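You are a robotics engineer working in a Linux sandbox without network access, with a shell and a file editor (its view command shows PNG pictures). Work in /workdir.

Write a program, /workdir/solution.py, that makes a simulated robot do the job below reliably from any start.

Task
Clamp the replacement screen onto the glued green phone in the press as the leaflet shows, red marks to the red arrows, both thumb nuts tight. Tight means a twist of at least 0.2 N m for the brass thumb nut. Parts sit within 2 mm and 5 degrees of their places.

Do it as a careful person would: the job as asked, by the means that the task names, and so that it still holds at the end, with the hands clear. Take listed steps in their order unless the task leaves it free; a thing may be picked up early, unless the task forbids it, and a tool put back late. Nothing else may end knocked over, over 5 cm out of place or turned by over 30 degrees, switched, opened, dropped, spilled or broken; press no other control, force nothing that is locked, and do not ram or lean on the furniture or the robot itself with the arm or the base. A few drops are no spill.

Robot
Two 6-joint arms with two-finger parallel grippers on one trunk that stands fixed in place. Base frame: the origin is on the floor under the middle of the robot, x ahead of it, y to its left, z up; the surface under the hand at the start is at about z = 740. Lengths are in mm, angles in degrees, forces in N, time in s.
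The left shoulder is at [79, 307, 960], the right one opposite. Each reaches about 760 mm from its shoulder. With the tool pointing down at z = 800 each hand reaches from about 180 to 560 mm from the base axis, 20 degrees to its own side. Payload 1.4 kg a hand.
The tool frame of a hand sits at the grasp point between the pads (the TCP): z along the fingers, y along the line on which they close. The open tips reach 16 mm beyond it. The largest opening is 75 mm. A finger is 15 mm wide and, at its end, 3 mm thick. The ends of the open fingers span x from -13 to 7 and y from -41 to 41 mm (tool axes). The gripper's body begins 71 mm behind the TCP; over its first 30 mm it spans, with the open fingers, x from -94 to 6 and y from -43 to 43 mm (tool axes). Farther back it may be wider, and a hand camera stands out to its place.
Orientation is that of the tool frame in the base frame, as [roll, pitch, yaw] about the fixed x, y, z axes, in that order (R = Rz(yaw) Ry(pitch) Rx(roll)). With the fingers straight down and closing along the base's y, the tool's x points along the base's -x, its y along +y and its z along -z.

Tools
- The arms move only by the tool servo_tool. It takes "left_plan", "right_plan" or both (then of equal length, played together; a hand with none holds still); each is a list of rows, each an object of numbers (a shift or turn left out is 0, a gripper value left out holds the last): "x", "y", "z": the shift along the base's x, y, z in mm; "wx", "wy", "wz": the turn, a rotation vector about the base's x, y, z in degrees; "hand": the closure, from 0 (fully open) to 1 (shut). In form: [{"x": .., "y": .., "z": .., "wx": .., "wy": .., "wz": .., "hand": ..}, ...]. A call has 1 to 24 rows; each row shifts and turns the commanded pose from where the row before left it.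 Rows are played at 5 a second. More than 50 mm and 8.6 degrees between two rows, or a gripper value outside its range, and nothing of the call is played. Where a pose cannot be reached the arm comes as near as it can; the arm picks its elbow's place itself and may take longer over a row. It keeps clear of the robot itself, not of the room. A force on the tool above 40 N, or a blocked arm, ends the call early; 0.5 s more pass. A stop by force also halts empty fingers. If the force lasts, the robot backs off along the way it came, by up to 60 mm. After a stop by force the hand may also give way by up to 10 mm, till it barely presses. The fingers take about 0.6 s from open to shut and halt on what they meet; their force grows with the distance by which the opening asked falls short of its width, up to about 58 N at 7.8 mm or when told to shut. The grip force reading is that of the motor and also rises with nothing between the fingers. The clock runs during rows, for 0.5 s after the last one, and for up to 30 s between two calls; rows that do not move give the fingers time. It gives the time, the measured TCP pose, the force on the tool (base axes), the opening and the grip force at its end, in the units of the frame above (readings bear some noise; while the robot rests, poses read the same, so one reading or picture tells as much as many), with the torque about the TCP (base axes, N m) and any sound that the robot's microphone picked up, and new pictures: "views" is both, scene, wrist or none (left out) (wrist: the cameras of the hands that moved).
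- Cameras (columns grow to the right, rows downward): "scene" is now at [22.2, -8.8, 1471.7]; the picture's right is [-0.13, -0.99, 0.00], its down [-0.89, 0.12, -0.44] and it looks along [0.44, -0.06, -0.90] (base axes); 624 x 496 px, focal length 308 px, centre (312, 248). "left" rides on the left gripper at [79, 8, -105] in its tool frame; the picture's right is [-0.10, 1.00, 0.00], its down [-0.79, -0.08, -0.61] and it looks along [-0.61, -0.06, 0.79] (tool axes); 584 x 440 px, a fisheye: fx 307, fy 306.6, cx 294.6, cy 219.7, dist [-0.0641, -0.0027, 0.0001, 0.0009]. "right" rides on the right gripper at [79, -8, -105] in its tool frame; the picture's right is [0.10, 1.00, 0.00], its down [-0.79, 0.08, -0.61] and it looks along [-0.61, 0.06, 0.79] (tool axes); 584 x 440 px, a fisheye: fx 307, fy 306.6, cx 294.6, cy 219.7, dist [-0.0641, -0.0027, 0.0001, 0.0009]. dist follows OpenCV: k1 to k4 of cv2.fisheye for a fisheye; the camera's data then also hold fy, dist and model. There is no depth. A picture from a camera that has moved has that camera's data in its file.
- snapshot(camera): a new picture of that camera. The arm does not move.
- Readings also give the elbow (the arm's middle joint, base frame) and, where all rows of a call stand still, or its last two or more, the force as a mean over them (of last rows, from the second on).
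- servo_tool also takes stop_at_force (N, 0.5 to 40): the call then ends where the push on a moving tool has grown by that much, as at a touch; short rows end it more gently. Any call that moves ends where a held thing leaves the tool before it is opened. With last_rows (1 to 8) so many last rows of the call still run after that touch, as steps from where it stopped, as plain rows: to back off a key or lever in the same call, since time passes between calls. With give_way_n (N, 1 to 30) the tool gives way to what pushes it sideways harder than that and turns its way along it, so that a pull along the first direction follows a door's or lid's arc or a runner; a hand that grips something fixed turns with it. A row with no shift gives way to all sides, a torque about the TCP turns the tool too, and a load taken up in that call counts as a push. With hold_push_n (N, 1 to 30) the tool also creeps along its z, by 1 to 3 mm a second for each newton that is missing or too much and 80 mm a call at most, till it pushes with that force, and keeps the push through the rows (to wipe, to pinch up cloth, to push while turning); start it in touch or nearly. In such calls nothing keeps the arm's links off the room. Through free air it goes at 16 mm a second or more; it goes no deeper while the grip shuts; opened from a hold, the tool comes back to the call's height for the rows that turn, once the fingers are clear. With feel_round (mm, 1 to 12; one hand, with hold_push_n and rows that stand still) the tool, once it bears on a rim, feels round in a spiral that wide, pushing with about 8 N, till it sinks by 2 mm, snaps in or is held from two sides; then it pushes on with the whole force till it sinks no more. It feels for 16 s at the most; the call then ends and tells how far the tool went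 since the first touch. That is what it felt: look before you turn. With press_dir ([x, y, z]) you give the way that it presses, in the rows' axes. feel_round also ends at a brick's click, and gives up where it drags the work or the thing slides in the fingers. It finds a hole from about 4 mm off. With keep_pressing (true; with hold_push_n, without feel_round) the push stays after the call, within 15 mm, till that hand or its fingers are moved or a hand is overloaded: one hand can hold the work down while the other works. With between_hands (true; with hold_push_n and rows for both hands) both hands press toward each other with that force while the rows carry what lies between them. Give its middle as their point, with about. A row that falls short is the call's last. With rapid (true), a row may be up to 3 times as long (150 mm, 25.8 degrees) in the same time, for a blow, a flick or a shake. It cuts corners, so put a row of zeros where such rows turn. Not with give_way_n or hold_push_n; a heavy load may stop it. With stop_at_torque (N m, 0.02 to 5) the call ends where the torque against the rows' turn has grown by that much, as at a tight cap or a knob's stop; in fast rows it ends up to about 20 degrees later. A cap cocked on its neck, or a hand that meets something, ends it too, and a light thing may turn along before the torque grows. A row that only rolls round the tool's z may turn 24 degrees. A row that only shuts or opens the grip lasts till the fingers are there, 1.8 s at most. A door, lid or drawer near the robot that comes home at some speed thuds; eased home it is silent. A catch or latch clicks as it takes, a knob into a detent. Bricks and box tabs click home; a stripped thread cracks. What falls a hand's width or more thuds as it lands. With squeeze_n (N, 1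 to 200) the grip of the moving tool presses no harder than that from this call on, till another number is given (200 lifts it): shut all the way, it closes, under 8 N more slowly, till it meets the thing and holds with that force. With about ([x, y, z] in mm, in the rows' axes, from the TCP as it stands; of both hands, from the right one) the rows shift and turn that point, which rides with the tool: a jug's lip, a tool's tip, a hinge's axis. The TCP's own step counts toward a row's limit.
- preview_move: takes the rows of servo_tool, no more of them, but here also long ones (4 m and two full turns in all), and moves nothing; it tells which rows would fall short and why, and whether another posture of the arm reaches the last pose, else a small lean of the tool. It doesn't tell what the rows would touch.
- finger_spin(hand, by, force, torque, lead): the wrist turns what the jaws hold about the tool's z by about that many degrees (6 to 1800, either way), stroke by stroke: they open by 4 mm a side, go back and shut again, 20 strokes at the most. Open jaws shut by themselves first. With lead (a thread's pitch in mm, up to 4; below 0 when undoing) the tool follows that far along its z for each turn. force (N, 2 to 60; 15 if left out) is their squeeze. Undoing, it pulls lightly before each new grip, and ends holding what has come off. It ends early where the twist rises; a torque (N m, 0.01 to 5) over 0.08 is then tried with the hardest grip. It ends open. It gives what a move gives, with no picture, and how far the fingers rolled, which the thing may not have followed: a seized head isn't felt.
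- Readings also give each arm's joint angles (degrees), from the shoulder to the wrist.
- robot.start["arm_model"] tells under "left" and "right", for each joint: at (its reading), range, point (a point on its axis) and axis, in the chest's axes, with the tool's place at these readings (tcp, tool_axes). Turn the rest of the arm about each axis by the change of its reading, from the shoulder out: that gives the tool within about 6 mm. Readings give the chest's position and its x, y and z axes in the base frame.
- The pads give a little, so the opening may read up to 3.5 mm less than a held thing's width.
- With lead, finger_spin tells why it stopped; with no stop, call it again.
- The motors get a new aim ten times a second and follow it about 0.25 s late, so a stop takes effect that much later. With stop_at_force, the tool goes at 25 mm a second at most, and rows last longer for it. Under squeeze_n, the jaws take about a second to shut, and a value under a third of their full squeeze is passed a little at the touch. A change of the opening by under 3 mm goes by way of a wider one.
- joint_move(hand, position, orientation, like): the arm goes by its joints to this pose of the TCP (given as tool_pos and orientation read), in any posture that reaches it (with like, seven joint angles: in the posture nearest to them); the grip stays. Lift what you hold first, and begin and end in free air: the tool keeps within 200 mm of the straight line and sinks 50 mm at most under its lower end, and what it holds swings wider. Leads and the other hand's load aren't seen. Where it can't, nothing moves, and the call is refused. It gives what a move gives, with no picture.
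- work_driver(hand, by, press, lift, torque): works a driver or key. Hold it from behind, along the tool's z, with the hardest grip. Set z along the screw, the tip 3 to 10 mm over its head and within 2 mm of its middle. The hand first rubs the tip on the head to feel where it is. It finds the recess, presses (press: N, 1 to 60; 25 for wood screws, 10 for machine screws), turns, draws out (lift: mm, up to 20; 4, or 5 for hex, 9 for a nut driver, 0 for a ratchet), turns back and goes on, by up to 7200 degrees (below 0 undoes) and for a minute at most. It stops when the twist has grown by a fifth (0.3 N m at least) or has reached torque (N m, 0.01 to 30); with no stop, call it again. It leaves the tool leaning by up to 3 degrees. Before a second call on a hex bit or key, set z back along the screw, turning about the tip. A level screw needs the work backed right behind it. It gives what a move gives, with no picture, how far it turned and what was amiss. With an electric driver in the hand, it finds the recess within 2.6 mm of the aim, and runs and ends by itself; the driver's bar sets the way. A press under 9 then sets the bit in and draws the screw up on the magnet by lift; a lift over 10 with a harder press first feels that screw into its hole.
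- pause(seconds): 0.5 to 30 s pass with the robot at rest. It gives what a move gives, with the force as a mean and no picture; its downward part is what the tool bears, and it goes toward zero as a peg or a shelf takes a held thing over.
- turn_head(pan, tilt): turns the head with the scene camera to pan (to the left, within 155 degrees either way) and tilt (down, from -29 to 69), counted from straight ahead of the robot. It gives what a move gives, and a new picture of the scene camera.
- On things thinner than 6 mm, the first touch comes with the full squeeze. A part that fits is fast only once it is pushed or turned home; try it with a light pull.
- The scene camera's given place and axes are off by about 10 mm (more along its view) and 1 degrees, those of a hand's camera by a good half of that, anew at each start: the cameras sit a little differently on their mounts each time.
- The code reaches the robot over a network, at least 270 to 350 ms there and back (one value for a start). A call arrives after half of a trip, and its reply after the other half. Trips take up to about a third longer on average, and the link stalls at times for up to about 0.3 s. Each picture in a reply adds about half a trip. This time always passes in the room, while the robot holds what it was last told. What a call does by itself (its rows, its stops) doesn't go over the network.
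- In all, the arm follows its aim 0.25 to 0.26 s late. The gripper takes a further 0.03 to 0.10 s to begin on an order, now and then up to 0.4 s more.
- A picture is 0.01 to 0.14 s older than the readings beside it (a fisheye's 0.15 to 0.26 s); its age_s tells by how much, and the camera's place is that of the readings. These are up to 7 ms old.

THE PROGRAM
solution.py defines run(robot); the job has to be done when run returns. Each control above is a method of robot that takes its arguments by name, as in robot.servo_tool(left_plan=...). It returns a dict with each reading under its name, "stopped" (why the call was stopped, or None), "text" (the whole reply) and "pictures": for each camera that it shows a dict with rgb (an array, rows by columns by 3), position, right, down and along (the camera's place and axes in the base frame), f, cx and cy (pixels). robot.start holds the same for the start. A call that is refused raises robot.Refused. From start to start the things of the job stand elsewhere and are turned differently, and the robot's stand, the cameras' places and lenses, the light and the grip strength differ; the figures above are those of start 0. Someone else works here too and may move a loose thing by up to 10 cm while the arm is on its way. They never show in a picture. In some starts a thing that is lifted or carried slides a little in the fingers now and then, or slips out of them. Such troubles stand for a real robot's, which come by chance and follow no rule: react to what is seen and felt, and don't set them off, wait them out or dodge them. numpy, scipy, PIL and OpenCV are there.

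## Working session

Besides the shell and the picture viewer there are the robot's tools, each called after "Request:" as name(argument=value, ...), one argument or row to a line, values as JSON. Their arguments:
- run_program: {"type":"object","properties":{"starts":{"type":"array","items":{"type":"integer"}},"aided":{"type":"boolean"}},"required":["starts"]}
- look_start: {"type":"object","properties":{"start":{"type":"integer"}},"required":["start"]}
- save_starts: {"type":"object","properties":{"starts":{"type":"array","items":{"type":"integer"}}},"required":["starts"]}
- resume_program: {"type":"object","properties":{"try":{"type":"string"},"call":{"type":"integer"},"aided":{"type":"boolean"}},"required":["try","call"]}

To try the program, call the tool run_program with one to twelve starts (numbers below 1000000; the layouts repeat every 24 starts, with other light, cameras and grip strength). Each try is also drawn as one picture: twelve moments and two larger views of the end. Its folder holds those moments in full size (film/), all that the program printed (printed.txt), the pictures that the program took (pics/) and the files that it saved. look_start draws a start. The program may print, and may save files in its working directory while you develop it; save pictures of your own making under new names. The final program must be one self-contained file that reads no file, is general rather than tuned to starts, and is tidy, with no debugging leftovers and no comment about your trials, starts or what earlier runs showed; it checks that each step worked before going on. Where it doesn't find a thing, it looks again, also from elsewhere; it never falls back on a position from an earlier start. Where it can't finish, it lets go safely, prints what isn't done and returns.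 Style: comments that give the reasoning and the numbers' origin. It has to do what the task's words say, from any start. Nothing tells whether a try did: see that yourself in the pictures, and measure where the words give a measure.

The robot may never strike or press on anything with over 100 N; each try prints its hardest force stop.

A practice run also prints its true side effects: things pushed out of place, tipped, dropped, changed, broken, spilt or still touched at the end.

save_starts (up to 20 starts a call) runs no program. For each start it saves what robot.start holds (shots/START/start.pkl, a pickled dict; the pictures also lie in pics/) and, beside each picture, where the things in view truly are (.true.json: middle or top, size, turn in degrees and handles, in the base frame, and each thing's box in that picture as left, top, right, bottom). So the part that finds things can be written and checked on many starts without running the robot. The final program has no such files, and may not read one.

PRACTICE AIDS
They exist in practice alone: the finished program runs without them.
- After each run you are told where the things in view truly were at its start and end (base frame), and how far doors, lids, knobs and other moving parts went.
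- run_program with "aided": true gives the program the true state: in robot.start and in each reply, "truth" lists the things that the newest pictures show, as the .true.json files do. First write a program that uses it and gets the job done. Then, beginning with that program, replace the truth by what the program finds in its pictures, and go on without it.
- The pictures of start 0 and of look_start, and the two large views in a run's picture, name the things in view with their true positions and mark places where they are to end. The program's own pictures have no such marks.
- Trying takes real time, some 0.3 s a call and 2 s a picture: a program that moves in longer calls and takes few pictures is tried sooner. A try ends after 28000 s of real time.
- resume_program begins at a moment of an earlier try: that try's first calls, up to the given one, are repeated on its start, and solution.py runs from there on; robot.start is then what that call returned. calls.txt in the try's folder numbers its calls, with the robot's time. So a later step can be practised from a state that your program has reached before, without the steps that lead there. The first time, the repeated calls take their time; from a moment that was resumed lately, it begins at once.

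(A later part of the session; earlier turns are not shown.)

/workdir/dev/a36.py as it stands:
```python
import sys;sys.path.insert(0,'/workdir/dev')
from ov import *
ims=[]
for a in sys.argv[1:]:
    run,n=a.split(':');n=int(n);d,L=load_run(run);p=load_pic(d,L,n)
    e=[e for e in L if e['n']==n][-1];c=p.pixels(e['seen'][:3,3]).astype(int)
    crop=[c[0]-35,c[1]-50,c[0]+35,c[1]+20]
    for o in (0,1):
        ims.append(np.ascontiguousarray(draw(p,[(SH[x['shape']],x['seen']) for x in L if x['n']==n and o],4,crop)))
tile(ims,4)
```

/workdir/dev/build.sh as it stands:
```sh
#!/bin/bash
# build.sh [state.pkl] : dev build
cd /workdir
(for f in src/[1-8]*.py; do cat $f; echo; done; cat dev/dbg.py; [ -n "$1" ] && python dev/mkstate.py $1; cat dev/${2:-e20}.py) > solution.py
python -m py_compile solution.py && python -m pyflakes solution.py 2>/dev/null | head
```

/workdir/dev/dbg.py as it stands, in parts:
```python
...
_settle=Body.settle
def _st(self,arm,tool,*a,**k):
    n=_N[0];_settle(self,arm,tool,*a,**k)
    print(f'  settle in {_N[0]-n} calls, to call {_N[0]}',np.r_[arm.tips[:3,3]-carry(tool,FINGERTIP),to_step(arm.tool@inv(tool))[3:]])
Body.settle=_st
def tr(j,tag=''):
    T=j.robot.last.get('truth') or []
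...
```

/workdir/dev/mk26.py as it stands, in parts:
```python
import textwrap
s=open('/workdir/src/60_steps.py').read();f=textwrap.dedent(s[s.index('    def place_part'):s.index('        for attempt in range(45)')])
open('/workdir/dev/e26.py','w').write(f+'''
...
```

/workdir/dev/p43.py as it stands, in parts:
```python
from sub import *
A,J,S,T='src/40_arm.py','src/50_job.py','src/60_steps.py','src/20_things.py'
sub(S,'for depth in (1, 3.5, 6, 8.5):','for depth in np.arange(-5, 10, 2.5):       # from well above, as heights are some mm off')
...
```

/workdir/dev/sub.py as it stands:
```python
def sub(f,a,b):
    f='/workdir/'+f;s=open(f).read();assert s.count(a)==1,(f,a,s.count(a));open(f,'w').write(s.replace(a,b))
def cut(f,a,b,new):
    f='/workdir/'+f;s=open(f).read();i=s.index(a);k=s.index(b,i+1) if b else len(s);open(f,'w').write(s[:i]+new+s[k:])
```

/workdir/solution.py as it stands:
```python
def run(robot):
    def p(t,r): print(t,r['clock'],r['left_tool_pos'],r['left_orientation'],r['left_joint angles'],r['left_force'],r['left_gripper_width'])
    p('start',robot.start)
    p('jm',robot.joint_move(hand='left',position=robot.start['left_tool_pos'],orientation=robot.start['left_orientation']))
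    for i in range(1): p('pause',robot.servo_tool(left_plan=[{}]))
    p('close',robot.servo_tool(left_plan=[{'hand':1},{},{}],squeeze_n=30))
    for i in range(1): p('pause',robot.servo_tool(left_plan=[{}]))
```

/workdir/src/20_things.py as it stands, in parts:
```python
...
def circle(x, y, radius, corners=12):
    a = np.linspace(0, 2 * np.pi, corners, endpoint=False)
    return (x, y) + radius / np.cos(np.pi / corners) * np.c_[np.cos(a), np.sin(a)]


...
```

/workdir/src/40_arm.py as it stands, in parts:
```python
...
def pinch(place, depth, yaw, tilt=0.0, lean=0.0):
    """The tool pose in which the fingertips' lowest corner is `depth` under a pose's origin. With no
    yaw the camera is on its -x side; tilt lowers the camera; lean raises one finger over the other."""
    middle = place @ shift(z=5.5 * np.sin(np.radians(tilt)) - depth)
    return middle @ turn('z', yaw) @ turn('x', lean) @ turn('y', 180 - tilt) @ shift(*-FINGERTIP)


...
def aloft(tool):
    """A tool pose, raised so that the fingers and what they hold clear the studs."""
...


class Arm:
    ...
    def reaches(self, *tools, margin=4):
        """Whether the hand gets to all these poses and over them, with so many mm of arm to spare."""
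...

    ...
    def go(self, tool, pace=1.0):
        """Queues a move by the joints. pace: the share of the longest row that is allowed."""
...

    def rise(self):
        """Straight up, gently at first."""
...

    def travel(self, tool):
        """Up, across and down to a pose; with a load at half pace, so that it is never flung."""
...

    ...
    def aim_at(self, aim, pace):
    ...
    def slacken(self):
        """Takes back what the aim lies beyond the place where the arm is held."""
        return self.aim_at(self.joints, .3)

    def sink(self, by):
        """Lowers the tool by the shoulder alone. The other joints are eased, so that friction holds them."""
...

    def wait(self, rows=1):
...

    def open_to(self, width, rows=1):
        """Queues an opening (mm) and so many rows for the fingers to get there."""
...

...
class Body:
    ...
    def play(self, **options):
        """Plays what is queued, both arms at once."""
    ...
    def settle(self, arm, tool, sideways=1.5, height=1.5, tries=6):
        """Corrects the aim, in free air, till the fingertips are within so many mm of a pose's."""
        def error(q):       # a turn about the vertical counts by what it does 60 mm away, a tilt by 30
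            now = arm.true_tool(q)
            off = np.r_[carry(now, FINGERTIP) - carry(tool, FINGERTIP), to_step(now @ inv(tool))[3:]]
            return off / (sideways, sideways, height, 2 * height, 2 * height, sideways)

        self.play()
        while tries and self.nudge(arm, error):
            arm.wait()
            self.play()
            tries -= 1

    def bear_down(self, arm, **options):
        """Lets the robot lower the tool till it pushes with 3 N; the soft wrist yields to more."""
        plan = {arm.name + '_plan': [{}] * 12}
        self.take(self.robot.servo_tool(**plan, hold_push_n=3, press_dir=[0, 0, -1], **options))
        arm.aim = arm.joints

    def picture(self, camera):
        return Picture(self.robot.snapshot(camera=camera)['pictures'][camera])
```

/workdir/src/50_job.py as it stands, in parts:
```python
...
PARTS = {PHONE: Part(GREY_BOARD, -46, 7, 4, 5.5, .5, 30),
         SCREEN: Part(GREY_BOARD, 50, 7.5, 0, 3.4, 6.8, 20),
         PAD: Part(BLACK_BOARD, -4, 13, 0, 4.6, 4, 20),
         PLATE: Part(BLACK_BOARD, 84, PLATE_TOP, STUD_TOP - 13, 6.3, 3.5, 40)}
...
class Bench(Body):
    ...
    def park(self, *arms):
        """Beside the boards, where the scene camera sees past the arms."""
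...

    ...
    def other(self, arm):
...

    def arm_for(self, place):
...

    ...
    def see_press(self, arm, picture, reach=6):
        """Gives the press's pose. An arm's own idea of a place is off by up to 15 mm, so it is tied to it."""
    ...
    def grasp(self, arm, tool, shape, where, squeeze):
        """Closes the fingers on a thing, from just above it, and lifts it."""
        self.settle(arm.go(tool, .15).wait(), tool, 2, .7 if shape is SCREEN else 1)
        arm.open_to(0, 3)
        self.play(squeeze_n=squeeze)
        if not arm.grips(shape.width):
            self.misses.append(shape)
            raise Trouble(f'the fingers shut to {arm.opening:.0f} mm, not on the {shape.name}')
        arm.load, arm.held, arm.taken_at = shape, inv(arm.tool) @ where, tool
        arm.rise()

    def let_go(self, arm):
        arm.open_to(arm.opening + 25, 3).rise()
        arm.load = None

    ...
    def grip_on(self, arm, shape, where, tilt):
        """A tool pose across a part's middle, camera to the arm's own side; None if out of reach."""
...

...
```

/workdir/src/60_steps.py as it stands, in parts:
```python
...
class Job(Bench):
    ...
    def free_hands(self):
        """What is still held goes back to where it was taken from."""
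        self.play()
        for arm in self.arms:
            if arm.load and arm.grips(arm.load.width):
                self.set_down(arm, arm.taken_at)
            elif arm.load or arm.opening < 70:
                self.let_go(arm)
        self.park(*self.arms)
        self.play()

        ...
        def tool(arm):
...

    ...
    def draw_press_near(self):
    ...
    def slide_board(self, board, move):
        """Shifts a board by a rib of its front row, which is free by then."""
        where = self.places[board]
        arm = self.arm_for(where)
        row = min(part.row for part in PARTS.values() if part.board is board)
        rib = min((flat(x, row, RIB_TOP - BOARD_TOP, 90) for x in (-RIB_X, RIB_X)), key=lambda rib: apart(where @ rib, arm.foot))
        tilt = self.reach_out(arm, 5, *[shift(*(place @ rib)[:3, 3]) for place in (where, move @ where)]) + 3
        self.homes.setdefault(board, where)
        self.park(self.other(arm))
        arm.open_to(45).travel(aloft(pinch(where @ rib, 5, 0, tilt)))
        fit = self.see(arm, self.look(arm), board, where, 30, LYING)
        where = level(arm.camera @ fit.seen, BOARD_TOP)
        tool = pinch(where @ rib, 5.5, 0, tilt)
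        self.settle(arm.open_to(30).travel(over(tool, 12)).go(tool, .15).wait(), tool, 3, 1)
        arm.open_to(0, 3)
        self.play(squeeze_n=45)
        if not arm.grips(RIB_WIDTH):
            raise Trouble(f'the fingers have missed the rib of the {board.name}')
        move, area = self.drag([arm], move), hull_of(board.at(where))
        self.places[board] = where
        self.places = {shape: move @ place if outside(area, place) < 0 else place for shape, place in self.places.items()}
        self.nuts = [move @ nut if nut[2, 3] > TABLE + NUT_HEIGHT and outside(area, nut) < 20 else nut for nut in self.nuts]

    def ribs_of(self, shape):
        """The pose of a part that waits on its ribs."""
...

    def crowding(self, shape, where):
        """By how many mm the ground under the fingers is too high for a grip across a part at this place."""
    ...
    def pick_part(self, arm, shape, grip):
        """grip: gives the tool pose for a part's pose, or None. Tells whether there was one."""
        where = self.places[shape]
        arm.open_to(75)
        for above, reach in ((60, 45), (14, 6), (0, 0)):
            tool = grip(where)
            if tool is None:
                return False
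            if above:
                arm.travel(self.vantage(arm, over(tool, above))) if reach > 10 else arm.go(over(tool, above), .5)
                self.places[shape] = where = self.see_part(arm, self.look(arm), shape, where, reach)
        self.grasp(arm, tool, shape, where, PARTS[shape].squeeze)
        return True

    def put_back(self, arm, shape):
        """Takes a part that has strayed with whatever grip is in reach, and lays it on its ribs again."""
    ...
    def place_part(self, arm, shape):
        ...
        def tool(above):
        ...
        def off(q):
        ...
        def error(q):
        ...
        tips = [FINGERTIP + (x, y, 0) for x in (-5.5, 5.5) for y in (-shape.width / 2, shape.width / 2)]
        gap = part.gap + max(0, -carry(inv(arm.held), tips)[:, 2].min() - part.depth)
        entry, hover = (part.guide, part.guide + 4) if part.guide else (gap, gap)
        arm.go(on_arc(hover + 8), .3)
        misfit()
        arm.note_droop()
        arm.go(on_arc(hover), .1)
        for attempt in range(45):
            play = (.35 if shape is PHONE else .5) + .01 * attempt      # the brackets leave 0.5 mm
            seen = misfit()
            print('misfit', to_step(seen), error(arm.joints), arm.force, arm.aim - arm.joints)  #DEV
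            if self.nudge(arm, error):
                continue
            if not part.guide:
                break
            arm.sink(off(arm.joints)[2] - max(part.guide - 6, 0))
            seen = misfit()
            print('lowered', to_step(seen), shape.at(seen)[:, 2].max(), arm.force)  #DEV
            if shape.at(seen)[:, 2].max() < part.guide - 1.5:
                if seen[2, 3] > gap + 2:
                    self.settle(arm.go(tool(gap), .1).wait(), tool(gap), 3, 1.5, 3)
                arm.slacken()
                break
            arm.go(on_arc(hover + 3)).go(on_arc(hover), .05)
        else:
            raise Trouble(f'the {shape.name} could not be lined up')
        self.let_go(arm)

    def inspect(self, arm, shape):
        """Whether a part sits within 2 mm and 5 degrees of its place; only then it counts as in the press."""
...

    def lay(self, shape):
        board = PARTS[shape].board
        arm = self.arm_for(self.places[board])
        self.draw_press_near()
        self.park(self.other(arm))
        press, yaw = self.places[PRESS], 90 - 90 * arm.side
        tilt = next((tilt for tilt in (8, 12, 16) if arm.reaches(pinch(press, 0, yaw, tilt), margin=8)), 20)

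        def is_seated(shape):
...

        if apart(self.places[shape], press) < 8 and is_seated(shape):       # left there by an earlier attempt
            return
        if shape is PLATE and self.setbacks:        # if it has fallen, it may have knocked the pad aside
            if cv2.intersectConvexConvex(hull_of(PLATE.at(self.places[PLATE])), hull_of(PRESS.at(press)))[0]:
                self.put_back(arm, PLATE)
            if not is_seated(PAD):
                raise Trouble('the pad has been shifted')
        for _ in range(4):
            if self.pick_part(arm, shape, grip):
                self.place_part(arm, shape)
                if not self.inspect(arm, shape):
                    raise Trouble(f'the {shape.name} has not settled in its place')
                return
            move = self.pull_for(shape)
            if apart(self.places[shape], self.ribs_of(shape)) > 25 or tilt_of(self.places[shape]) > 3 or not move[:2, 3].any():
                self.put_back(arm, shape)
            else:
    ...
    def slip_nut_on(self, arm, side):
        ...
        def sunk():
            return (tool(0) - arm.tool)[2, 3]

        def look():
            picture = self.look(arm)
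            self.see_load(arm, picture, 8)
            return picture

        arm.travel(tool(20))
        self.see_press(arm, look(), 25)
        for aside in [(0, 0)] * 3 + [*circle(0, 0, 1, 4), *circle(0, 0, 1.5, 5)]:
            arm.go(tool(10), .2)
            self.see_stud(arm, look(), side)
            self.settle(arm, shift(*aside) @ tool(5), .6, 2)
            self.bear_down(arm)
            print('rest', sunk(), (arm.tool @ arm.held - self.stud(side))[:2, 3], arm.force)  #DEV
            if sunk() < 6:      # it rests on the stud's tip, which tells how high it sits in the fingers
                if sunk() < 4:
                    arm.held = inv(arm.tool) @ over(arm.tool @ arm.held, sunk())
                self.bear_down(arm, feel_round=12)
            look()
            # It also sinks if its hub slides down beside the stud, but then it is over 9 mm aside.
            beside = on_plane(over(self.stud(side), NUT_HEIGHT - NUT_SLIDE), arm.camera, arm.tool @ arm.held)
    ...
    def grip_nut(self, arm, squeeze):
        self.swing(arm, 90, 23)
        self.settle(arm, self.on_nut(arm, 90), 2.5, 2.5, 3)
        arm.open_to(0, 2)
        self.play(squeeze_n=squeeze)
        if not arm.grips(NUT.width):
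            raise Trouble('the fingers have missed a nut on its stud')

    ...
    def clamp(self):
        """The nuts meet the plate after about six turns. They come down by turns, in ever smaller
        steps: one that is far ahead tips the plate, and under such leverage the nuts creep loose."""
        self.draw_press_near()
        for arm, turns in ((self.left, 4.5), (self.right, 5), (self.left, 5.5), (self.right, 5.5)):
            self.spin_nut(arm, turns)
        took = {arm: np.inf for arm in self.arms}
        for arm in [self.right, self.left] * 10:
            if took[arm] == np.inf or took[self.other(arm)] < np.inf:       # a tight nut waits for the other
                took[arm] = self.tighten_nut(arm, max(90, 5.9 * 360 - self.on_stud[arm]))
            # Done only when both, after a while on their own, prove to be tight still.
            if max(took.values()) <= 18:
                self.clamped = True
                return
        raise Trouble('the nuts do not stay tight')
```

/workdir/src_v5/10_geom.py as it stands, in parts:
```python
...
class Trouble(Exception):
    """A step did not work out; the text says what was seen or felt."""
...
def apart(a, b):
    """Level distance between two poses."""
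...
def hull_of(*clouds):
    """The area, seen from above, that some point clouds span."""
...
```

```bash
cd /workdir && cp -r src src_v6 && cd dev && cat > p44.py <<'E'
from sub import *
A,B,S='src/40_arm.py','src/50_job.py','src/60_steps.py'
sub(A,'''        """Takes back what the aim lies beyond the place where the arm is held."""
        return self.aim_at(self.joints, .3)
''','''        """Takes back what the aim lies beyond the arm's place; else any jolt makes it slip there."""
        return self.aim_at(self.joints + self.lags.mean(0), .3)
''')
sub(A,'''        """Corrects the aim, in free air, till the fingertips are within so many mm of a pose's."""''',
'''        """Corrects the aim, in free air, till the fingertips are within so many mm of a pose's.
        Tells whether they have come to within twice that."""''')
sub(A,'''            tries -= 1

''','''            tries -= 1
        return np.abs(error(arm.joints)).max() < 2

    def shut(self, squeeze, *arms):
        for arm in arms:
            arm.slacken().open_to(0, 3)
        self.play(squeeze_n=squeeze)

''')
sub(B,'''        self.settle(arm.go(tool, .15).wait(), tool, 2, .7 if shape is SCREEN else 1)
        arm.open_to(0, 3)
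        self.play(squeeze_n=squeeze)
''','''        if not self.settle(arm.go(tool, .15).wait(), tool, 2, .7 if shape is SCREEN else 1, 12):
            self.misses.append(shape)
            raise Trouble(f'the fingers do not get round the {shape.name}')
        self.shut(squeeze, arm)
''')
sub(B,"        arm.open_to(arm.opening + 25, 3).rise()","        arm.slacken().open_to(arm.opening + 25, 3).rise()")
sub(S,'''        for arm in self.arms:
            arm.open_to(0, 4)
        self.play(squeeze_n=200 if self.stack else 35)
''','''        self.shut(200 if self.stack else 35, *self.arms)
''')
sub(S,'''        arm.open_to(0, 3)
        self.play(squeeze_n=45)
''','''        self.shut(45, arm)
''')
sub(S,'''            arm.open_to(0, 3)
            self.play(squeeze_n=15)
''','''            self.shut(15, arm)
''')
sub(S,'''            arm.open_to(0, 3)
            self.play(squeeze_n=50)
''','''            self.shut(50, arm)
''')
sub(S,'''        arm.open_to(0, 2)
        self.play(squeeze_n=squeeze)
''','''        self.shut(squeeze, arm)
''')
sub(S,"((60, 45), (14, 6), (0, 0))","((60, 45), (14, 10), (0, 0))")
sub(S,"play = (.35 if shape is PHONE else .5) + .01 * attempt      # the brackets leave 0.5 mm","play = .5 + .01 * attempt       # the brackets leave 0.5 mm, and their edges guide a little")
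sub(S,"            arm.sink(off(arm.joints)[2] - max(part.guide - 6, 0))\n","            arm.sink(off(arm.joints)[2] - entry + 10)       # 10 mm beyond a touch press with about 3 N\n")
sub(S,'''                arm.slacken()
                break''','''                break''')
cut(S,"    def lay(self, shape):","        for _ in range(4):\n            if self.pick_part",'''    def laying(self, shape):
        """The arm that lays a part, and its tilt. The other arm gets out of the way."""
        arm = self.arm_for(self.places[PARTS[shape].board])
        self.park(self.other(arm))
        self.play()
        tools = {tilt: pinch(self.places[PRESS], 0, 90 - 90 * arm.side, tilt) for tilt in (8, 12, 16)}
        return arm, min([tilt for tilt, tool in tools.items() if arm.reaches(tool, margin=8)], default=20)

    def is_seated(self, shape):
        arm, tilt = self.laying(shape)
        arm.open_to(75).travel(aloft(pinch(self.places[PRESS], 0, 90 - 90 * arm.side, tilt)))
        return self.inspect(arm, shape)

    def lay(self, shape):
        self.draw_press_near()
        board, press = PARTS[shape].board, self.places[PRESS]
        if apart(self.places[shape], press) < 8 and self.is_seated(shape):      # left there by an earlier attempt
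            return
        on_press = cv2.intersectConvexConvex(hull_of(shape.at(self.places[shape])), hull_of(PRESS.at(press)))[0]
        if self.stack and (on_press or shape is PLATE and self.setbacks):
            below = list(self.stack)[-1]        # a part that has fallen may have knocked this one aside
            if on_press:
                self.put_back(self.laying(shape)[0], shape)
            if not self.is_seated(below):
                raise Trouble(f'the {below.name} has been shifted')
        arm, tilt = self.laying(shape)

        def grip(where):
            strayed = apart(where, self.ribs_of(shape)) > 25
            if not strayed or (self.crowding(shape, where) < 1 and shape not in self.misses):
                return self.grip_on(arm, shape, where, tilt)

''')
sub(S,'''        arm.travel(tool(20))
        self.see_press(arm, look(), 25)
        for aside in [(0, 0)] * 3 + [*circle(0, 0, 1, 4), *circle(0, 0, 1.5, 5)]:
            arm.go(tool(10), .2)
''','''        for aside in [(0, 0)] * 3 + [*circle(0, 0, 1, 4), *circle(0, 0, 1.5, 5)]:
            arm.travel(tool(20))
            self.see_press(arm, look(), 25)
            arm.go(tool(14), .2)
''')
sub(S,"if max(took.values()) <= 18:","if max(took.values()) <= 24:        # the pads may slip by one flat of the knurl")
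E
python p44.py; cd ..; dev/build.sh; grep -n "slacken" src/*.py; grep -h "nut's top\|stud" runs/041_start1/log.txt | head; cat dev/mkstate.py
```

```text
src/40_arm.py:156:    def slacken(self):
src/40_arm.py:293:            arm.slacken().open_to(0, 3)
src/50_job.py:205:        arm.slacken().open_to(arm.opening + 25, 3).rise()
src/50_job.py:308:            arm.slacken().wait()
src/50_job.py:312:            arm.slacken().open_to(45, 3).rise()
src/60_steps.py:407:            arm.slacken().open_to(45, 3)
src/60_steps.py:530:            arm.slacken().open_to(45, 2)
src/60_steps.py:545:        arm.slacken().open_to(45, 2)
  see#281 r nut's top score 0.00 share 0.50 hits 10 at [ 460.44 -103.04  825.78   -0.12    0.01   28.29] vs guess [-2.05 -0.44 -0.   -0.   -0.    0.  ] off [ 0.32 -0.49  1.19 -1.75 -1.88 -1.51]
  see#283 r nut's top score 0.00 share 0.57 hits 12 at [ 460.83 -103.06  814.85   -0.03    0.44   27.73] vs guess [ 0.07 -0.86 -0.01  0.01 -0.    0.  ] off [ 0.27 -0.47  1.06 -1.88 -1.67 -1.11]
  see#283 r stud score 0.00 share 0.61 hits 11 at [ 458.55 -104.44  774.62   82.24  -43.29  -43.29] vs guess [ 0.52 -0.88  0.    0.    0.   -0.  ] off [ 0.27 -0.47  1.06 -1.88 -1.67 -1.11]
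  see#291 r nut's top score 0.00 share 0.62 hits 13 at [ 463.72 -104.15  796.95    3.     -1.6    27.94] vs guess [ 0.38 -1.12 -0.01 -0.01  0.01  0.  ] off [ 0.27 -0.47  1.06 -1.88 -1.67 -1.11]
  see#295 r nut's top score 0.00 share 0.87 hits 26 at [ 461.97 -102.78  796.98    0.02   -0.01   38.43] vs guess [-0.54 -0.89 -0.02  0.01 -0.02  0.  ] off [ 0.41 -0.59  1.27 -1.98 -1.59 -1.21]
  see#307 r nut's top score 0.00 share 0.76 hits 16 at [463.46  53.08 826.08  -0.06  -0.15  41.95] vs guess [-1.22 -0.37  0.01  0.01 -0.04 -0.  ] off [ 0.41 -0.59  1.27 -1.98 -1.59 -1.21]
  see#309 r nut's top score 0.00 share 0.76 hits 16 at [462.79  53.95 817.69  -0.21  -0.    42.51] vs guess [ 0.02 -0.37  0.01  0.01 -0.03 -0.  ] off [ 0.35 -0.52  1.25 -1.93 -1.43 -1.47]
  see#309 r stud score 0.00 share 1.00 hits 18 at [460.57  51.53 774.28  85.49 -33.18 -33.19] vs guess [-0.35 -1.22  0.   -0.    0.   -0.  ] off [ 0.35 -0.52  1.25 -1.93 -1.43 -1.47]
  see#314 r nut's top score 0.00 share 0.77 hits 17 at [472.5   62.65 800.97   0.19  -1.69  42.36] vs guess [ 4.5   0.14  0.02 -0.   -0.05 -0.  ] off [ 0.35 -0.52  1.25 -1.93 -1.43 -1.47]
  see#319 r nut's top score 0.00 share 0.77 hits 17 at [465.79  53.79 813.21  -0.32  -0.33  42.37] vs guess [-0.01  0.1   0.01 -0.   -0.04 -0.  ] off [ 0.35 -0.52  1.25 -1.93 -1.43 -1.47]
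import sys,base64
print('import base64\nSTATE=pickle.loads(base64.b64decode(%r))'%base64.b64encode(open(sys.argv[1],'rb').read()))
```

```bash
cd /workdir && for sh in "nut's top" "nut score" "screen score" "screen's mark" "phone" "pad" "plate" "press" "board"; do echo "$sh: $(grep -h "see#.* $sh" runs/0{38,39,40,41}_*/log.txt | sed 's/.*share //' | awk '{print int($1*10)}' | sort -n | uniq -c | awk '{printf "%s:%s ",$2/10,$1}')"; done; python dev/a36.py 041_start1:281 041_start1:291 >/dev/null; grep "see#.*nut's top.*share 0.[0-4]" runs/0{38,39,40,41}_*/log.txt | cut -c1-100
```

```text
nut's top: 0.5:65 0.6:49 0.7:89 0.8:111 0.9:127 1:133 
nut score: 0:2 0.1:1 0.2:1 0.5:3 0.6:14 0.7:48 0.8:53 0.9:58 1:22 
screen score: 0.5:1 0.6:5 0.7:6 0.8:24 0.9:46 1:11 
screen's mark: 1:200 
phone: 0.7:93 0.8:888 0.9:400 1:6 
pad: 0.6:2 0.7:8 0.8:84 0.9:500 1:45 
plate: 0.1:1 0.6:2 0.7:16 0.8:57 0.9:220 1:16 
press: 0.4:1 0.5:48 0.6:111 0.7:190 0.8:627 0.9:1890 1:391 
board: 0.5:3 0.6:5 0.7:3 0.8:7 0.9:5 1:8 
```

Request:
run_program(
  starts=[9,18,19,20,21,22,23,48,52,53,54,55],
  aided=true,
)

```text
start 9: the program ran to its end; ended at 150 s after 49 calls; force stops 0; side effects: none; picture: runs/045_start9/film.png
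truly, at the start (base frame, mm): glued green phone middle [501.0, 179.0, 757.0], turned -68.0 degrees; replacement screen middle [590.0, 214.0, 754.0], turned -68.0 degrees; yellow rubber pad middle [570.0, -375.0, 756.0], turned -97.0 degrees; blue pressure plate middle [657.0, -385.0, 757.0], turned -97.0 degrees; brass thumb nut middle [459.0, -157.0, 747.0], turned 43.0 degrees; brass thumb nut middle [529.0, -462.0, 753.0], turned -40.0 degrees; grey screen board middle [544.0, 196.0, 746.0], turned -68.0 degrees; black press board middle [574.0, -376.0, 747.0], turned -97.0 degrees
truly, at the end (base frame, mm): glued green phone middle [501.0, 179.0, 757.0], turned -68.0 degrees; replacement screen middle [590.0, 214.0, 754.0], turned -68.0 degrees; yellow rubber pad middle [570.0, -375.0, 756.0], turned -97.0 degrees; blue pressure plate middle [657.0, -385.0, 757.0], turned -97.0 degrees; brass thumb nut middle [459.0, -157.0, 747.0], turned 43.0 degrees; brass thumb nut middle [529.0, -462.0, 753.0], turned -40.0 degrees; black press board middle [574.0, -376.0, 747.0], turned -97.0 degrees; grey screen board middle [544.0, 196.0, 746.0], turned -68.0 degrees
ok
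['the fingers do not get round the nut', 'the fingers do not get round the nut', 'the fingers do not get round the nut', 'the fingers do not get round the nut'] ['Not done: the phone is not in the press; the screen is not in the press; the pad is not in the press; the plate is not in the press; the left stud has no nut; the right stud has no nut; the nuts are not tight.\n', 'END 148.9 calls 49\n']

start 18: the program ran to its end; ended at 150 s after 53 calls; force stops 0; side effects: none; picture: runs/045_start18/film.png
truly, at the start (base frame, mm): glued green phone middle [478.0, 251.0, 757.0], turned -58.0 degrees; replacement screen middle [559.0, 303.0, 754.0], turned -58.0 degrees; yellow rubber pad middle [526.0, -327.0, 756.0], turned -113.0 degrees; blue pressure plate middle [606.0, -362.0, 757.0], turned -113.0 degrees; brass thumb nut middle [424.0, -95.0, 747.0], turned 79.0 degrees; brass thumb nut middle [459.0, -404.0, 753.0], turned 148.0 degrees; screen press base middle [515.0, -20.0, 765.0], turned -90.0 degrees; grey screen board middle [517.0, 276.0, 746.0], turned -58.0 degrees; black press board middle [529.0, -329.0, 747.0], turned -113.0 degrees
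truly, at the end (base frame, mm): glued green phone middle [478.0, 251.0, 757.0], turned -58.0 degrees; replacement screen middle [559.0, 303.0, 754.0], turned -58.0 degrees; yellow rubber pad middle [526.0, -327.0, 756.0], turned -113.0 degrees; blue pressure plate middle [606.0, -362.0, 757.0], turned -113.0 degrees; brass thumb nut middle [424.0, -95.0, 747.0], turned 79.0 degrees; brass thumb nut middle [459.0, -404.0, 753.0], turned 148.0 degrees; black press board middle [529.0, -329.0, 747.0], turned -113.0 degrees; grey screen board middle [517.0, 276.0, 746.0], turned -58.0 degrees
ok
['the fingers do not get round the nut', 'the fingers do not get round the nut', 'the fingers do not get round the nut', 'the fingers do not get round the nut'] ['Not done: the phone is not in the press; the screen is not in the press; the pad is not in the press; the plate is not in the press; the left stud has no nut; the right stud has no nut; the nuts are not tight.\n', 'END 149.1 calls 53\n']

start 19: the program ran to its end; ended at 266 s after 95 calls; force stops 0; side effects: none; picture: runs/045_start19/film.png
truly, at the start (base frame, mm): glued green phone middle [407.0, 257.0, 757.0], turned -69.0 degrees; replacement screen middle [497.0, 291.0, 754.0], turned -69.0 degrees; yellow rubber pad middle [447.0, -283.0, 756.0], turned -87.0 degrees; blue pressure plate middle [535.0, -279.0, 757.0], turned -87.0 degrees; brass thumb nut middle [441.0, -123.0, 747.0], turned 120.0 degrees; brass thumb nut middle [565.0, -103.0, 747.0], turned 38.0 degrees; screen press base middle [515.0, 30.0, 765.0], turned -90.0 degrees; grey screen board middle [450.0, 274.0, 746.0], turned -69.0 degrees; black press board middle [451.0, -283.0, 747.0], turned -87.0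 degrees
truly, at the end (base frame, mm): glued green phone middle [407.0, 257.0, 757.0], turned -69.0 degrees; replacement screen middle [497.0, 291.0, 754.0], turned -69.0 degrees; yellow rubber pad middle [447.0, -283.0, 756.0], turned -87.0 degrees; blue pressure plate middle [535.0, -279.0, 757.0], turned -87.0 degrees; brass thumb nut middle [441.0, -123.0, 747.0], turned 120.0 degrees; brass thumb nut middle [565.0, -103.0, 747.0], turned 38.0 degrees; grey screen board middle [450.0, 274.0, 746.0], turned -69.0 degrees; black press board middle [451.0, -283.0, 747.0], turned -87.0 degrees
ok
['the fingers do not get round the nut', 'the fingers do not get round the nut', 'the fingers do not get round the phone', 'the fingers do not get round the phone', 'the fingers do not get round the phone', 'the fingers do not get round the phone'] ['Not done: the phone is not in the press; the screen is not in the press; the pad is not in the press; the plate is not in the press; the left stud has no nut; the right stud has no nut; the nuts are not tight.\n', 'END 265.4 calls 95\n']

start 20: the program ran to its end; ended at 186 s after 70 calls; force stops 0; side effects: none; picture: runs/045_start20/film.png
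truly, at the start (base frame, mm): glued green phone middle [414.0, 343.0, 757.0], turned -71.0 degrees; replacement screen middle [505.0, 375.0, 754.0], turned -71.0 degrees; yellow rubber pad middle [501.0, -291.0, 756.0], turned -90.0 degrees; blue pressure plate middle [589.0, -292.0, 757.0], turned -90.0 degrees; brass thumb nut middle [388.0, -66.0, 747.0], turned -107.0 degrees; brass thumb nut middle [618.0, -117.0, 747.0], turned 145.0 degrees; screen press base middle [515.0, 30.0, 765.0], turned -90.0 degrees; grey screen board middle [457.0, 359.0, 746.0], turned -71.0 degrees; black press board middle [505.0, -291.0, 747.0], turned -90.0 degrees
truly, at the end (base frame, mm): glued green phone middle [414.0, 343.0, 757.0], turned -71.0 degrees; replacement screen middle [505.0, 375.0, 754.0], turned -71.0 degrees; yellow rubber pad middle [501.0, -291.0, 756.0], turned -90.0 degrees; blue pressure plate middle [589.0, -292.0, 757.0], turned -90.0 degrees; brass thumb nut middle [388.0, -66.0, 747.0], turned -107.0 degrees; brass thumb nut middle [618.0, -117.0, 747.0], turned 145.0 degrees; grey screen board middle [457.0, 359.0, 746.0], turned -71.0 degrees; black press board middle [505.0, -291.0, 747.0], turned -90.0 degrees
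ok
['the fingers do not get round the phone', 'the fingers do not get round the phone', 'the fingers do not get round the phone', 'the fingers do not get round the phone'] ['Not done: the phone is not in the press; the screen is not in the press; the pad is not in the press; the plate is not in the press; the left stud has no nut; the right stud has no nut; the nuts are not tight.\n', 'END 185.0 calls 70\n']

start 21: the program ran to its end; ended at 207 s after 86 calls; force stops 0; side effects: none; picture: runs/045_start21/film.png
truly, at the start (base frame, mm): glued green phone middle [424.0, 230.0, 757.0], turned -77.0 degrees; replacement screen middle [518.0, 251.0, 754.0], turned -77.0 degrees; yellow rubber pad middle [473.0, -413.0, 756.0], turned -90.0 degrees; blue pressure plate middle [561.0, -414.0, 757.0], turned -90.0 degrees; brass thumb nut middle [424.0, -309.0, 753.0], turned -21.0 degrees; brass thumb nut middle [584.0, -259.0, 747.0], turned -77.0 degrees; grey screen board middle [469.0, 240.0, 746.0], turned -77.0 degrees; black press board middle [477.0, -413.0, 747.0], turned -90.0 degrees
truly, at the end (base frame, mm): glued green phone middle [424.0, 230.0, 757.0], turned -77.0 degrees; replacement screen middle [518.0, 251.0, 754.0], turned -77.0 degrees; yellow rubber pad middle [473.0, -413.0, 756.0], turned -90.0 degrees; blue pressure plate middle [561.0, -414.0, 757.0], turned -90.0 degrees; brass thumb nut middle [424.0, -309.0, 753.0], turned -21.0 degrees; brass thumb nut middle [584.0, -259.0, 747.0], turned -77.0 degrees; black press board middle [477.0, -413.0, 747.0], turned -90.0 degrees; grey screen board middle [469.0, 240.0, 746.0], turned -77.0 degrees
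ok
['the fingers do not get round the phone', 'the fingers do not get round the phone', 'the fingers do not get round the phone', 'the fingers do not get round the phone'] ['Not done: the phone is not in the press; the screen is not in the press; the pad is not in the press; the plate is not in the press; the left stud has no nut; the right stud has no nut; the nuts are not tight.\n', 'END 206.6 calls 86\n']

start 22: the program ran to its end; ended at 203 s after 85 calls; force stops 0; side effects: none; picture: runs/045_start22/film.png
truly, at the start (base frame, mm): glued green phone middle [508.0, 224.0, 757.0], turned -54.0 degrees; replacement screen middle [586.0, 280.0, 754.0], turned -54.0 degrees; yellow rubber pad middle [481.0, -397.0, 756.0], turned -76.0 degrees; blue pressure plate middle [566.0, -375.0, 757.0], turned -76.0 degrees; brass thumb nut middle [351.0, -155.0, 747.0], turned 156.0 degrees; brass thumb nut middle [380.0, -214.0, 747.0], turned 150.0 degrees; black press board middle [485.0, -396.0, 747.0], turned -76.0 degrees; grey screen board middle [546.0, 251.0, 746.0], turned -54.0 degrees; screen press base middle [515.0, -70.0, 765.0], turned -90.0 degrees
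truly, at the end (base frame, mm): glued green phone middle [508.0, 224.0, 757.0], turned -54.0 degrees; replacement screen middle [586.0, 280.0, 754.0], turned -54.0 degrees; yellow rubber pad middle [481.0, -397.0, 756.0], turned -76.0 degrees; blue pressure plate middle [566.0, -375.0, 757.0], turned -76.0 degrees; brass thumb nut middle [351.0, -155.0, 747.0], turned 156.0 degrees; brass thumb nut middle [380.0, -214.0, 747.0], turned 150.0 degrees; black press board middle [485.0, -396.0, 747.0], turned -76.0 degrees; grey screen board middle [546.0, 251.0, 746.0], turned -54.0 degrees
ok
['the fingers do not get round the phone', 'the fingers do not get round the phone', 'the fingers do not get round the phone', 'the fingers do not get round the phone'] ['Not done: the phone is not in the press; the screen is not in the press; the pad is not in the press; the plate is not in the press; the left stud has no nut; the right stud has no nut; the nuts are not tight.\n', 'END 202.5 calls 85\n']

start 23: the program ran to its end; ended at 199 s after 77 calls; force stops 0; side effects: none; picture: runs/045_start23/film.png
truly, at the start (base frame, mm): glued green phone middle [482.0, 300.0, 757.0], turned -77.0 degrees; replacement screen middle [575.0, 322.0, 754.0], turned -77.0 degrees; yellow rubber pad middle [534.0, -311.0, 756.0], turned -97.0 degrees; blue pressure plate middle [622.0, -322.0, 757.0], turned -97.0 degrees; brass thumb nut middle [376.0, 46.0, 747.0], turned 161.0 degrees; brass thumb nut middle [401.0, -122.0, 747.0], turned 78.0 degrees; black press board middle [538.0, -312.0, 747.0], turned -97.0 degrees; screen press base middle [565.0, 30.0, 765.0], turned -90.0 degrees; grey screen board middle [527.0, 311.0, 746.0], turned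 -77.0 degrees
truly, at the end (base frame, mm): glued green phone middle [482.0, 300.0, 757.0], turned -77.0 degrees; replacement screen middle [575.0, 322.0, 754.0], turned -77.0 degrees; yellow rubber pad middle [534.0, -311.0, 756.0], turned -97.0 degrees; blue pressure plate middle [622.0, -322.0, 757.0], turned -97.0 degrees; brass thumb nut middle [376.0, 46.0, 747.0], turned 161.0 degrees; brass thumb nut middle [401.0, -122.0, 747.0], turned 78.0 degrees; grey screen board middle [527.0, 311.0, 746.0], turned -77.0 degrees; black press board middle [538.0, -312.0, 747.0], turned -97.0 degrees
ok
['the fingers do not get round the phone', 'the fingers do not get round the phone', 'the fingers do not get round the phone', 'the fingers do not get round the phone'] ['Not done: the phone is not in the press; the screen is not in the press; the pad is not in the press; the plate is not in the press; the left stud has no nut; the right stud has no nut; the nuts are not tight.\n', 'END 198.2 calls 77\n']

start 48: the program ran to its end; ended at 202 s after 78 calls; force stops 0; side effects: none; picture: runs/045_start48/film.png
truly, at the start (base frame, mm): glued green phone middle [439.0, 298.0, 757.0], turned -120.0 degrees; replacement screen middle [522.0, 250.0, 754.0], turned -120.0 degrees; yellow rubber pad middle [415.0, -297.0, 756.0], turned -68.0 degrees; blue pressure plate middle [496.0, -263.0, 757.0], turned -68.0 degrees; brass thumb nut middle [411.0, -393.0, 753.0], turned 101.0 degrees; brass thumb nut middle [365.0, -57.0, 747.0], turned -20.0 degrees; black press board middle [418.0, -295.0, 747.0], turned -68.0 degrees; screen press base middle [465.0, -20.0, 765.0], turned -90.0 degrees; grey screen board middle [479.0, 275.0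, 746.0], turned -120.0 degrees
truly, at the end (base frame, mm): glued green phone middle [439.0, 298.0, 757.0], turned -120.0 degrees; replacement screen middle [522.0, 250.0, 754.0], turned -120.0 degrees; yellow rubber pad middle [415.0, -297.0, 756.0], turned -68.0 degrees; blue pressure plate middle [496.0, -263.0, 757.0], turned -68.0 degrees; brass thumb nut middle [411.0, -393.0, 753.0], turned 101.0 degrees; brass thumb nut middle [365.0, -57.0, 747.0], turned -20.0 degrees; black press board middle [418.0, -295.0, 747.0], turned -68.0 degrees; grey screen board middle [479.0, 275.0, 746.0], turned -120.0 degrees
ok
['the fingers do not get round the phone', 'the fingers do not get round the phone', 'the fingers do not get round the phone', 'the fingers do not get round the phone'] ['Not done: the phone is not in the press; the screen is not in the press; the pad is not in the press; the plate is not in the press; the left stud has no nut; the right stud has no nut; the nuts are not tight.\n', 'END 201.0 calls 78\n']

start 52: the program ran to its end; ended at 166 s after 62 calls; force stops 0; side effects: none; picture: runs/045_start52/film.png
truly, at the start (base frame, mm): glued green phone middle [446.0, 310.0, 757.0], turned -75.0 degrees; replacement screen middle [539.0, 335.0, 754.0], turned -75.0 degrees; yellow rubber pad middle [489.0, -268.0, 756.0], turned -82.0 degrees; blue pressure plate middle [577.0, -255.0, 757.0], turned -82.0 degrees; brass thumb nut middle [387.0, -101.0, 747.0], turned -45.0 degrees; brass thumb nut middle [445.0, 79.0, 747.0], turned -19.0 degrees; grey screen board middle [490.0, 322.0, 746.0], turned -75.0 degrees; black press board middle [493.0, -267.0, 747.0], turned -82.0 degrees
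truly, at the end (base frame, mm): glued green phone middle [446.0, 310.0, 757.0], turned -75.0 degrees; replacement screen middle [539.0, 335.0, 754.0], turned -75.0 degrees; yellow rubber pad middle [489.0, -268.0, 756.0], turned -82.0 degrees; blue pressure plate middle [577.0, -255.0, 757.0], turned -82.0 degrees; brass thumb nut middle [387.0, -101.0, 747.0], turned -45.0 degrees; brass thumb nut middle [445.0, 79.0, 747.0], turned -19.0 degrees; grey screen board middle [490.0, 322.0, 746.0], turned -75.0 degrees; black press board middle [493.0, -267.0, 747.0], turned -82.0 degrees
ok
['the fingers do not get round the nut', 'the fingers do not get round the nut', 'the fingers do not get round the nut', 'the fingers do not get round the nut'] ['Not done: the phone is not in the press; the screen is not in the press; the pad is not in the press; the plate is not in the press; the left stud has no nut; the right stud has no nut; the nuts are not tight.\n', 'END 165.1 calls 62\n']

start 53: the program ran to its end; ended at 212 s after 83 calls; force stops 0; side effects: none; picture: runs/045_start53/film.png
truly, at the start (base frame, mm): glued green phone middle [493.0, 303.0, 757.0], turned -121.0 degrees; replacement screen middle [575.0, 253.0, 754.0], turned -121.0 degrees; yellow rubber pad middle [536.0, -227.0, 756.0], turned -84.0 degrees; blue pressure plate middle [624.0, -219.0, 757.0], turned -84.0 degrees; brass thumb nut middle [364.0, -331.0, 747.0], turned -52.0 degrees; brass thumb nut middle [367.0, -156.0, 747.0], turned 17.0 degrees; screen press base middle [515.0, 30.0, 765.0], turned -90.0 degrees; grey screen board middle [533.0, 279.0, 746.0], turned -121.0 degrees
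truly, at the end (base frame, mm): glued green phone middle [493.0, 303.0, 757.0], turned -121.0 degrees; replacement screen middle [575.0, 253.0, 754.0], turned -121.0 degrees; yellow rubber pad middle [536.0, -227.0, 756.0], turned -84.0 degrees; blue pressure plate middle [624.0, -219.0, 757.0], turned -84.0 degrees; brass thumb nut middle [364.0, -331.0, 747.0], turned -52.0 degrees; brass thumb nut middle [367.0, -156.0, 747.0], turned 17.0 degrees; grey screen board middle [533.0, 279.0, 746.0], turned -121.0 degrees; black press board middle [540.0, -227.0, 747.0], turned -84.0 degrees
ok
['the fingers do not get round the phone', 'the fingers do not get round the phone', 'the fingers do not get round the phone', 'the fingers do not get round the phone'] ['Not done: the phone is not in the press; the screen is not in the press; the pad is not in the press; the plate is not in the press; the left stud has no nut; the right stud has no nut; the nuts are not tight.\n', 'END 211.7 calls 83\n']

start 54: the program ran to its end; ended at 235 s after 83 calls; force stops 0; side effects: none; picture: runs/045_start54/film.png
truly, at the start (base frame, mm): glued green phone middle [376.0, 351.0, 757.0], turned -86.0 degrees; replacement screen middle [472.0, 357.0, 754.0], turned -86.0 degrees; yellow rubber pad middle [549.0, -232.0, 756.0], turned -87.0 degrees; blue pressure plate middle [636.0, -227.0, 757.0], turned -87.0 degrees; brass thumb nut middle [616.0, 117.0, 747.0], turned -88.0 degrees; brass thumb nut middle [399.0, 80.0, 747.0], turned 22.0 degrees; grey screen board middle [422.0, 354.0, 746.0], turned -86.0 degrees; screen press base middle [515.0, 80.0, 765.0], turned -90.0 degrees; black press board middle [553.0, -232.0, 747.0], turned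 -87.0 degrees
truly, at the end (base frame, mm): glued green phone middle [376.0, 351.0, 757.0], turned -86.0 degrees; replacement screen middle [472.0, 357.0, 754.0], turned -86.0 degrees; yellow rubber pad middle [549.0, -232.0, 756.0], turned -87.0 degrees; blue pressure plate middle [636.0, -227.0, 757.0], turned -87.0 degrees; brass thumb nut middle [616.0, 117.0, 747.0], turned -88.0 degrees; brass thumb nut middle [397.0, 158.0, 747.0], turned 24.0 degrees; grey screen board middle [422.0, 354.0, 746.0], turned -86.0 degrees; black press board middle [553.0, -232.0, 747.0], turned -87.0 degrees
ok
['the nut is not where it was expected', 'the fingers do not get round the phone', 'the fingers do not get round the phone', 'the fingers do not get round the phone', 'the fingers do not get round the phone'] ['Not done: the phone is not in the press; the screen is not in the press; the pad is not in the press; the plate is not in the press; the left stud has no nut; the right stud has no nut; the nuts are not tight.\n', 'END 234.5 calls 83\n']

start 55: the program ran to its end; ended at 189 s after 73 calls; force stops 0; side effects: none; picture: runs/045_start55/film.png
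truly, at the start (base frame, mm): glued green phone middle [398.0, 274.0, 757.0], turned -83.0 degrees; replacement screen middle [493.0, 285.0, 754.0], turned -83.0 degrees; yellow rubber pad middle [377.0, -193.0, 756.0], turned -89.0 degrees; blue pressure plate middle [465.0, -192.0, 757.0], turned -89.0 degrees; brass thumb nut middle [319.0, 104.0, 747.0], turned -78.0 degrees; brass thumb nut middle [545.0, -358.0, 747.0], turned 98.0 degrees; grey screen board middle [443.0, 279.0, 746.0], turned -83.0 degrees; screen press base middle [465.0, 30.0, 765.0], turned -90.0 degrees; black press board middle [381.0, -193.0, 747.0], turned -89.0 degrees
truly, at the end (base frame, mm): glued green phone middle [398.0, 274.0, 757.0], turned -83.0 degrees; replacement screen middle [493.0, 285.0, 754.0], turned -83.0 degrees; yellow rubber pad middle [377.0, -193.0, 756.0], turned -89.0 degrees; blue pressure plate middle [465.0, -192.0, 757.0], turned -89.0 degrees; brass thumb nut middle [319.0, 104.0, 747.0], turned -78.0 degrees; brass thumb nut middle [545.0, -358.0, 747.0], turned 98.0 degrees; grey screen board middle [443.0, 279.0, 746.0], turned -83.0 degrees; black press board middle [381.0, -193.0, 747.0], turned -89.0 degrees
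ok
['the fingers do not get round the phone', 'the fingers do not get round the phone', 'the fingers do not get round the phone', 'the fingers do not get round the phone'] ['Not done: the phone is not in the press; the screen is not in the press; the pad is not in the press; the plate is not in the press; the left stud has no nut; the right stud has no nut; the nuts are not tight.\n', 'END 188.8 calls 73\n']
```

```bash
cd /workdir && python - <<'E'
import sys;sys.path.insert(0,'dev')
from sub import *
sub('dev/dbg.py',"n=_N[0];_settle(self,arm,tool,*a,**k)","n=_N[0];ok=_settle(self,arm,tool,*a,**k)")
sub('dev/dbg.py',"\nBody.settle=_st","\n    return ok\nBody.settle=_st")
E
dev/build.sh; rm -rf runs/045_*/pics; df -h . | tail -1
```

```text
/dev/vda        252G  4.0G   78G   5% /
```

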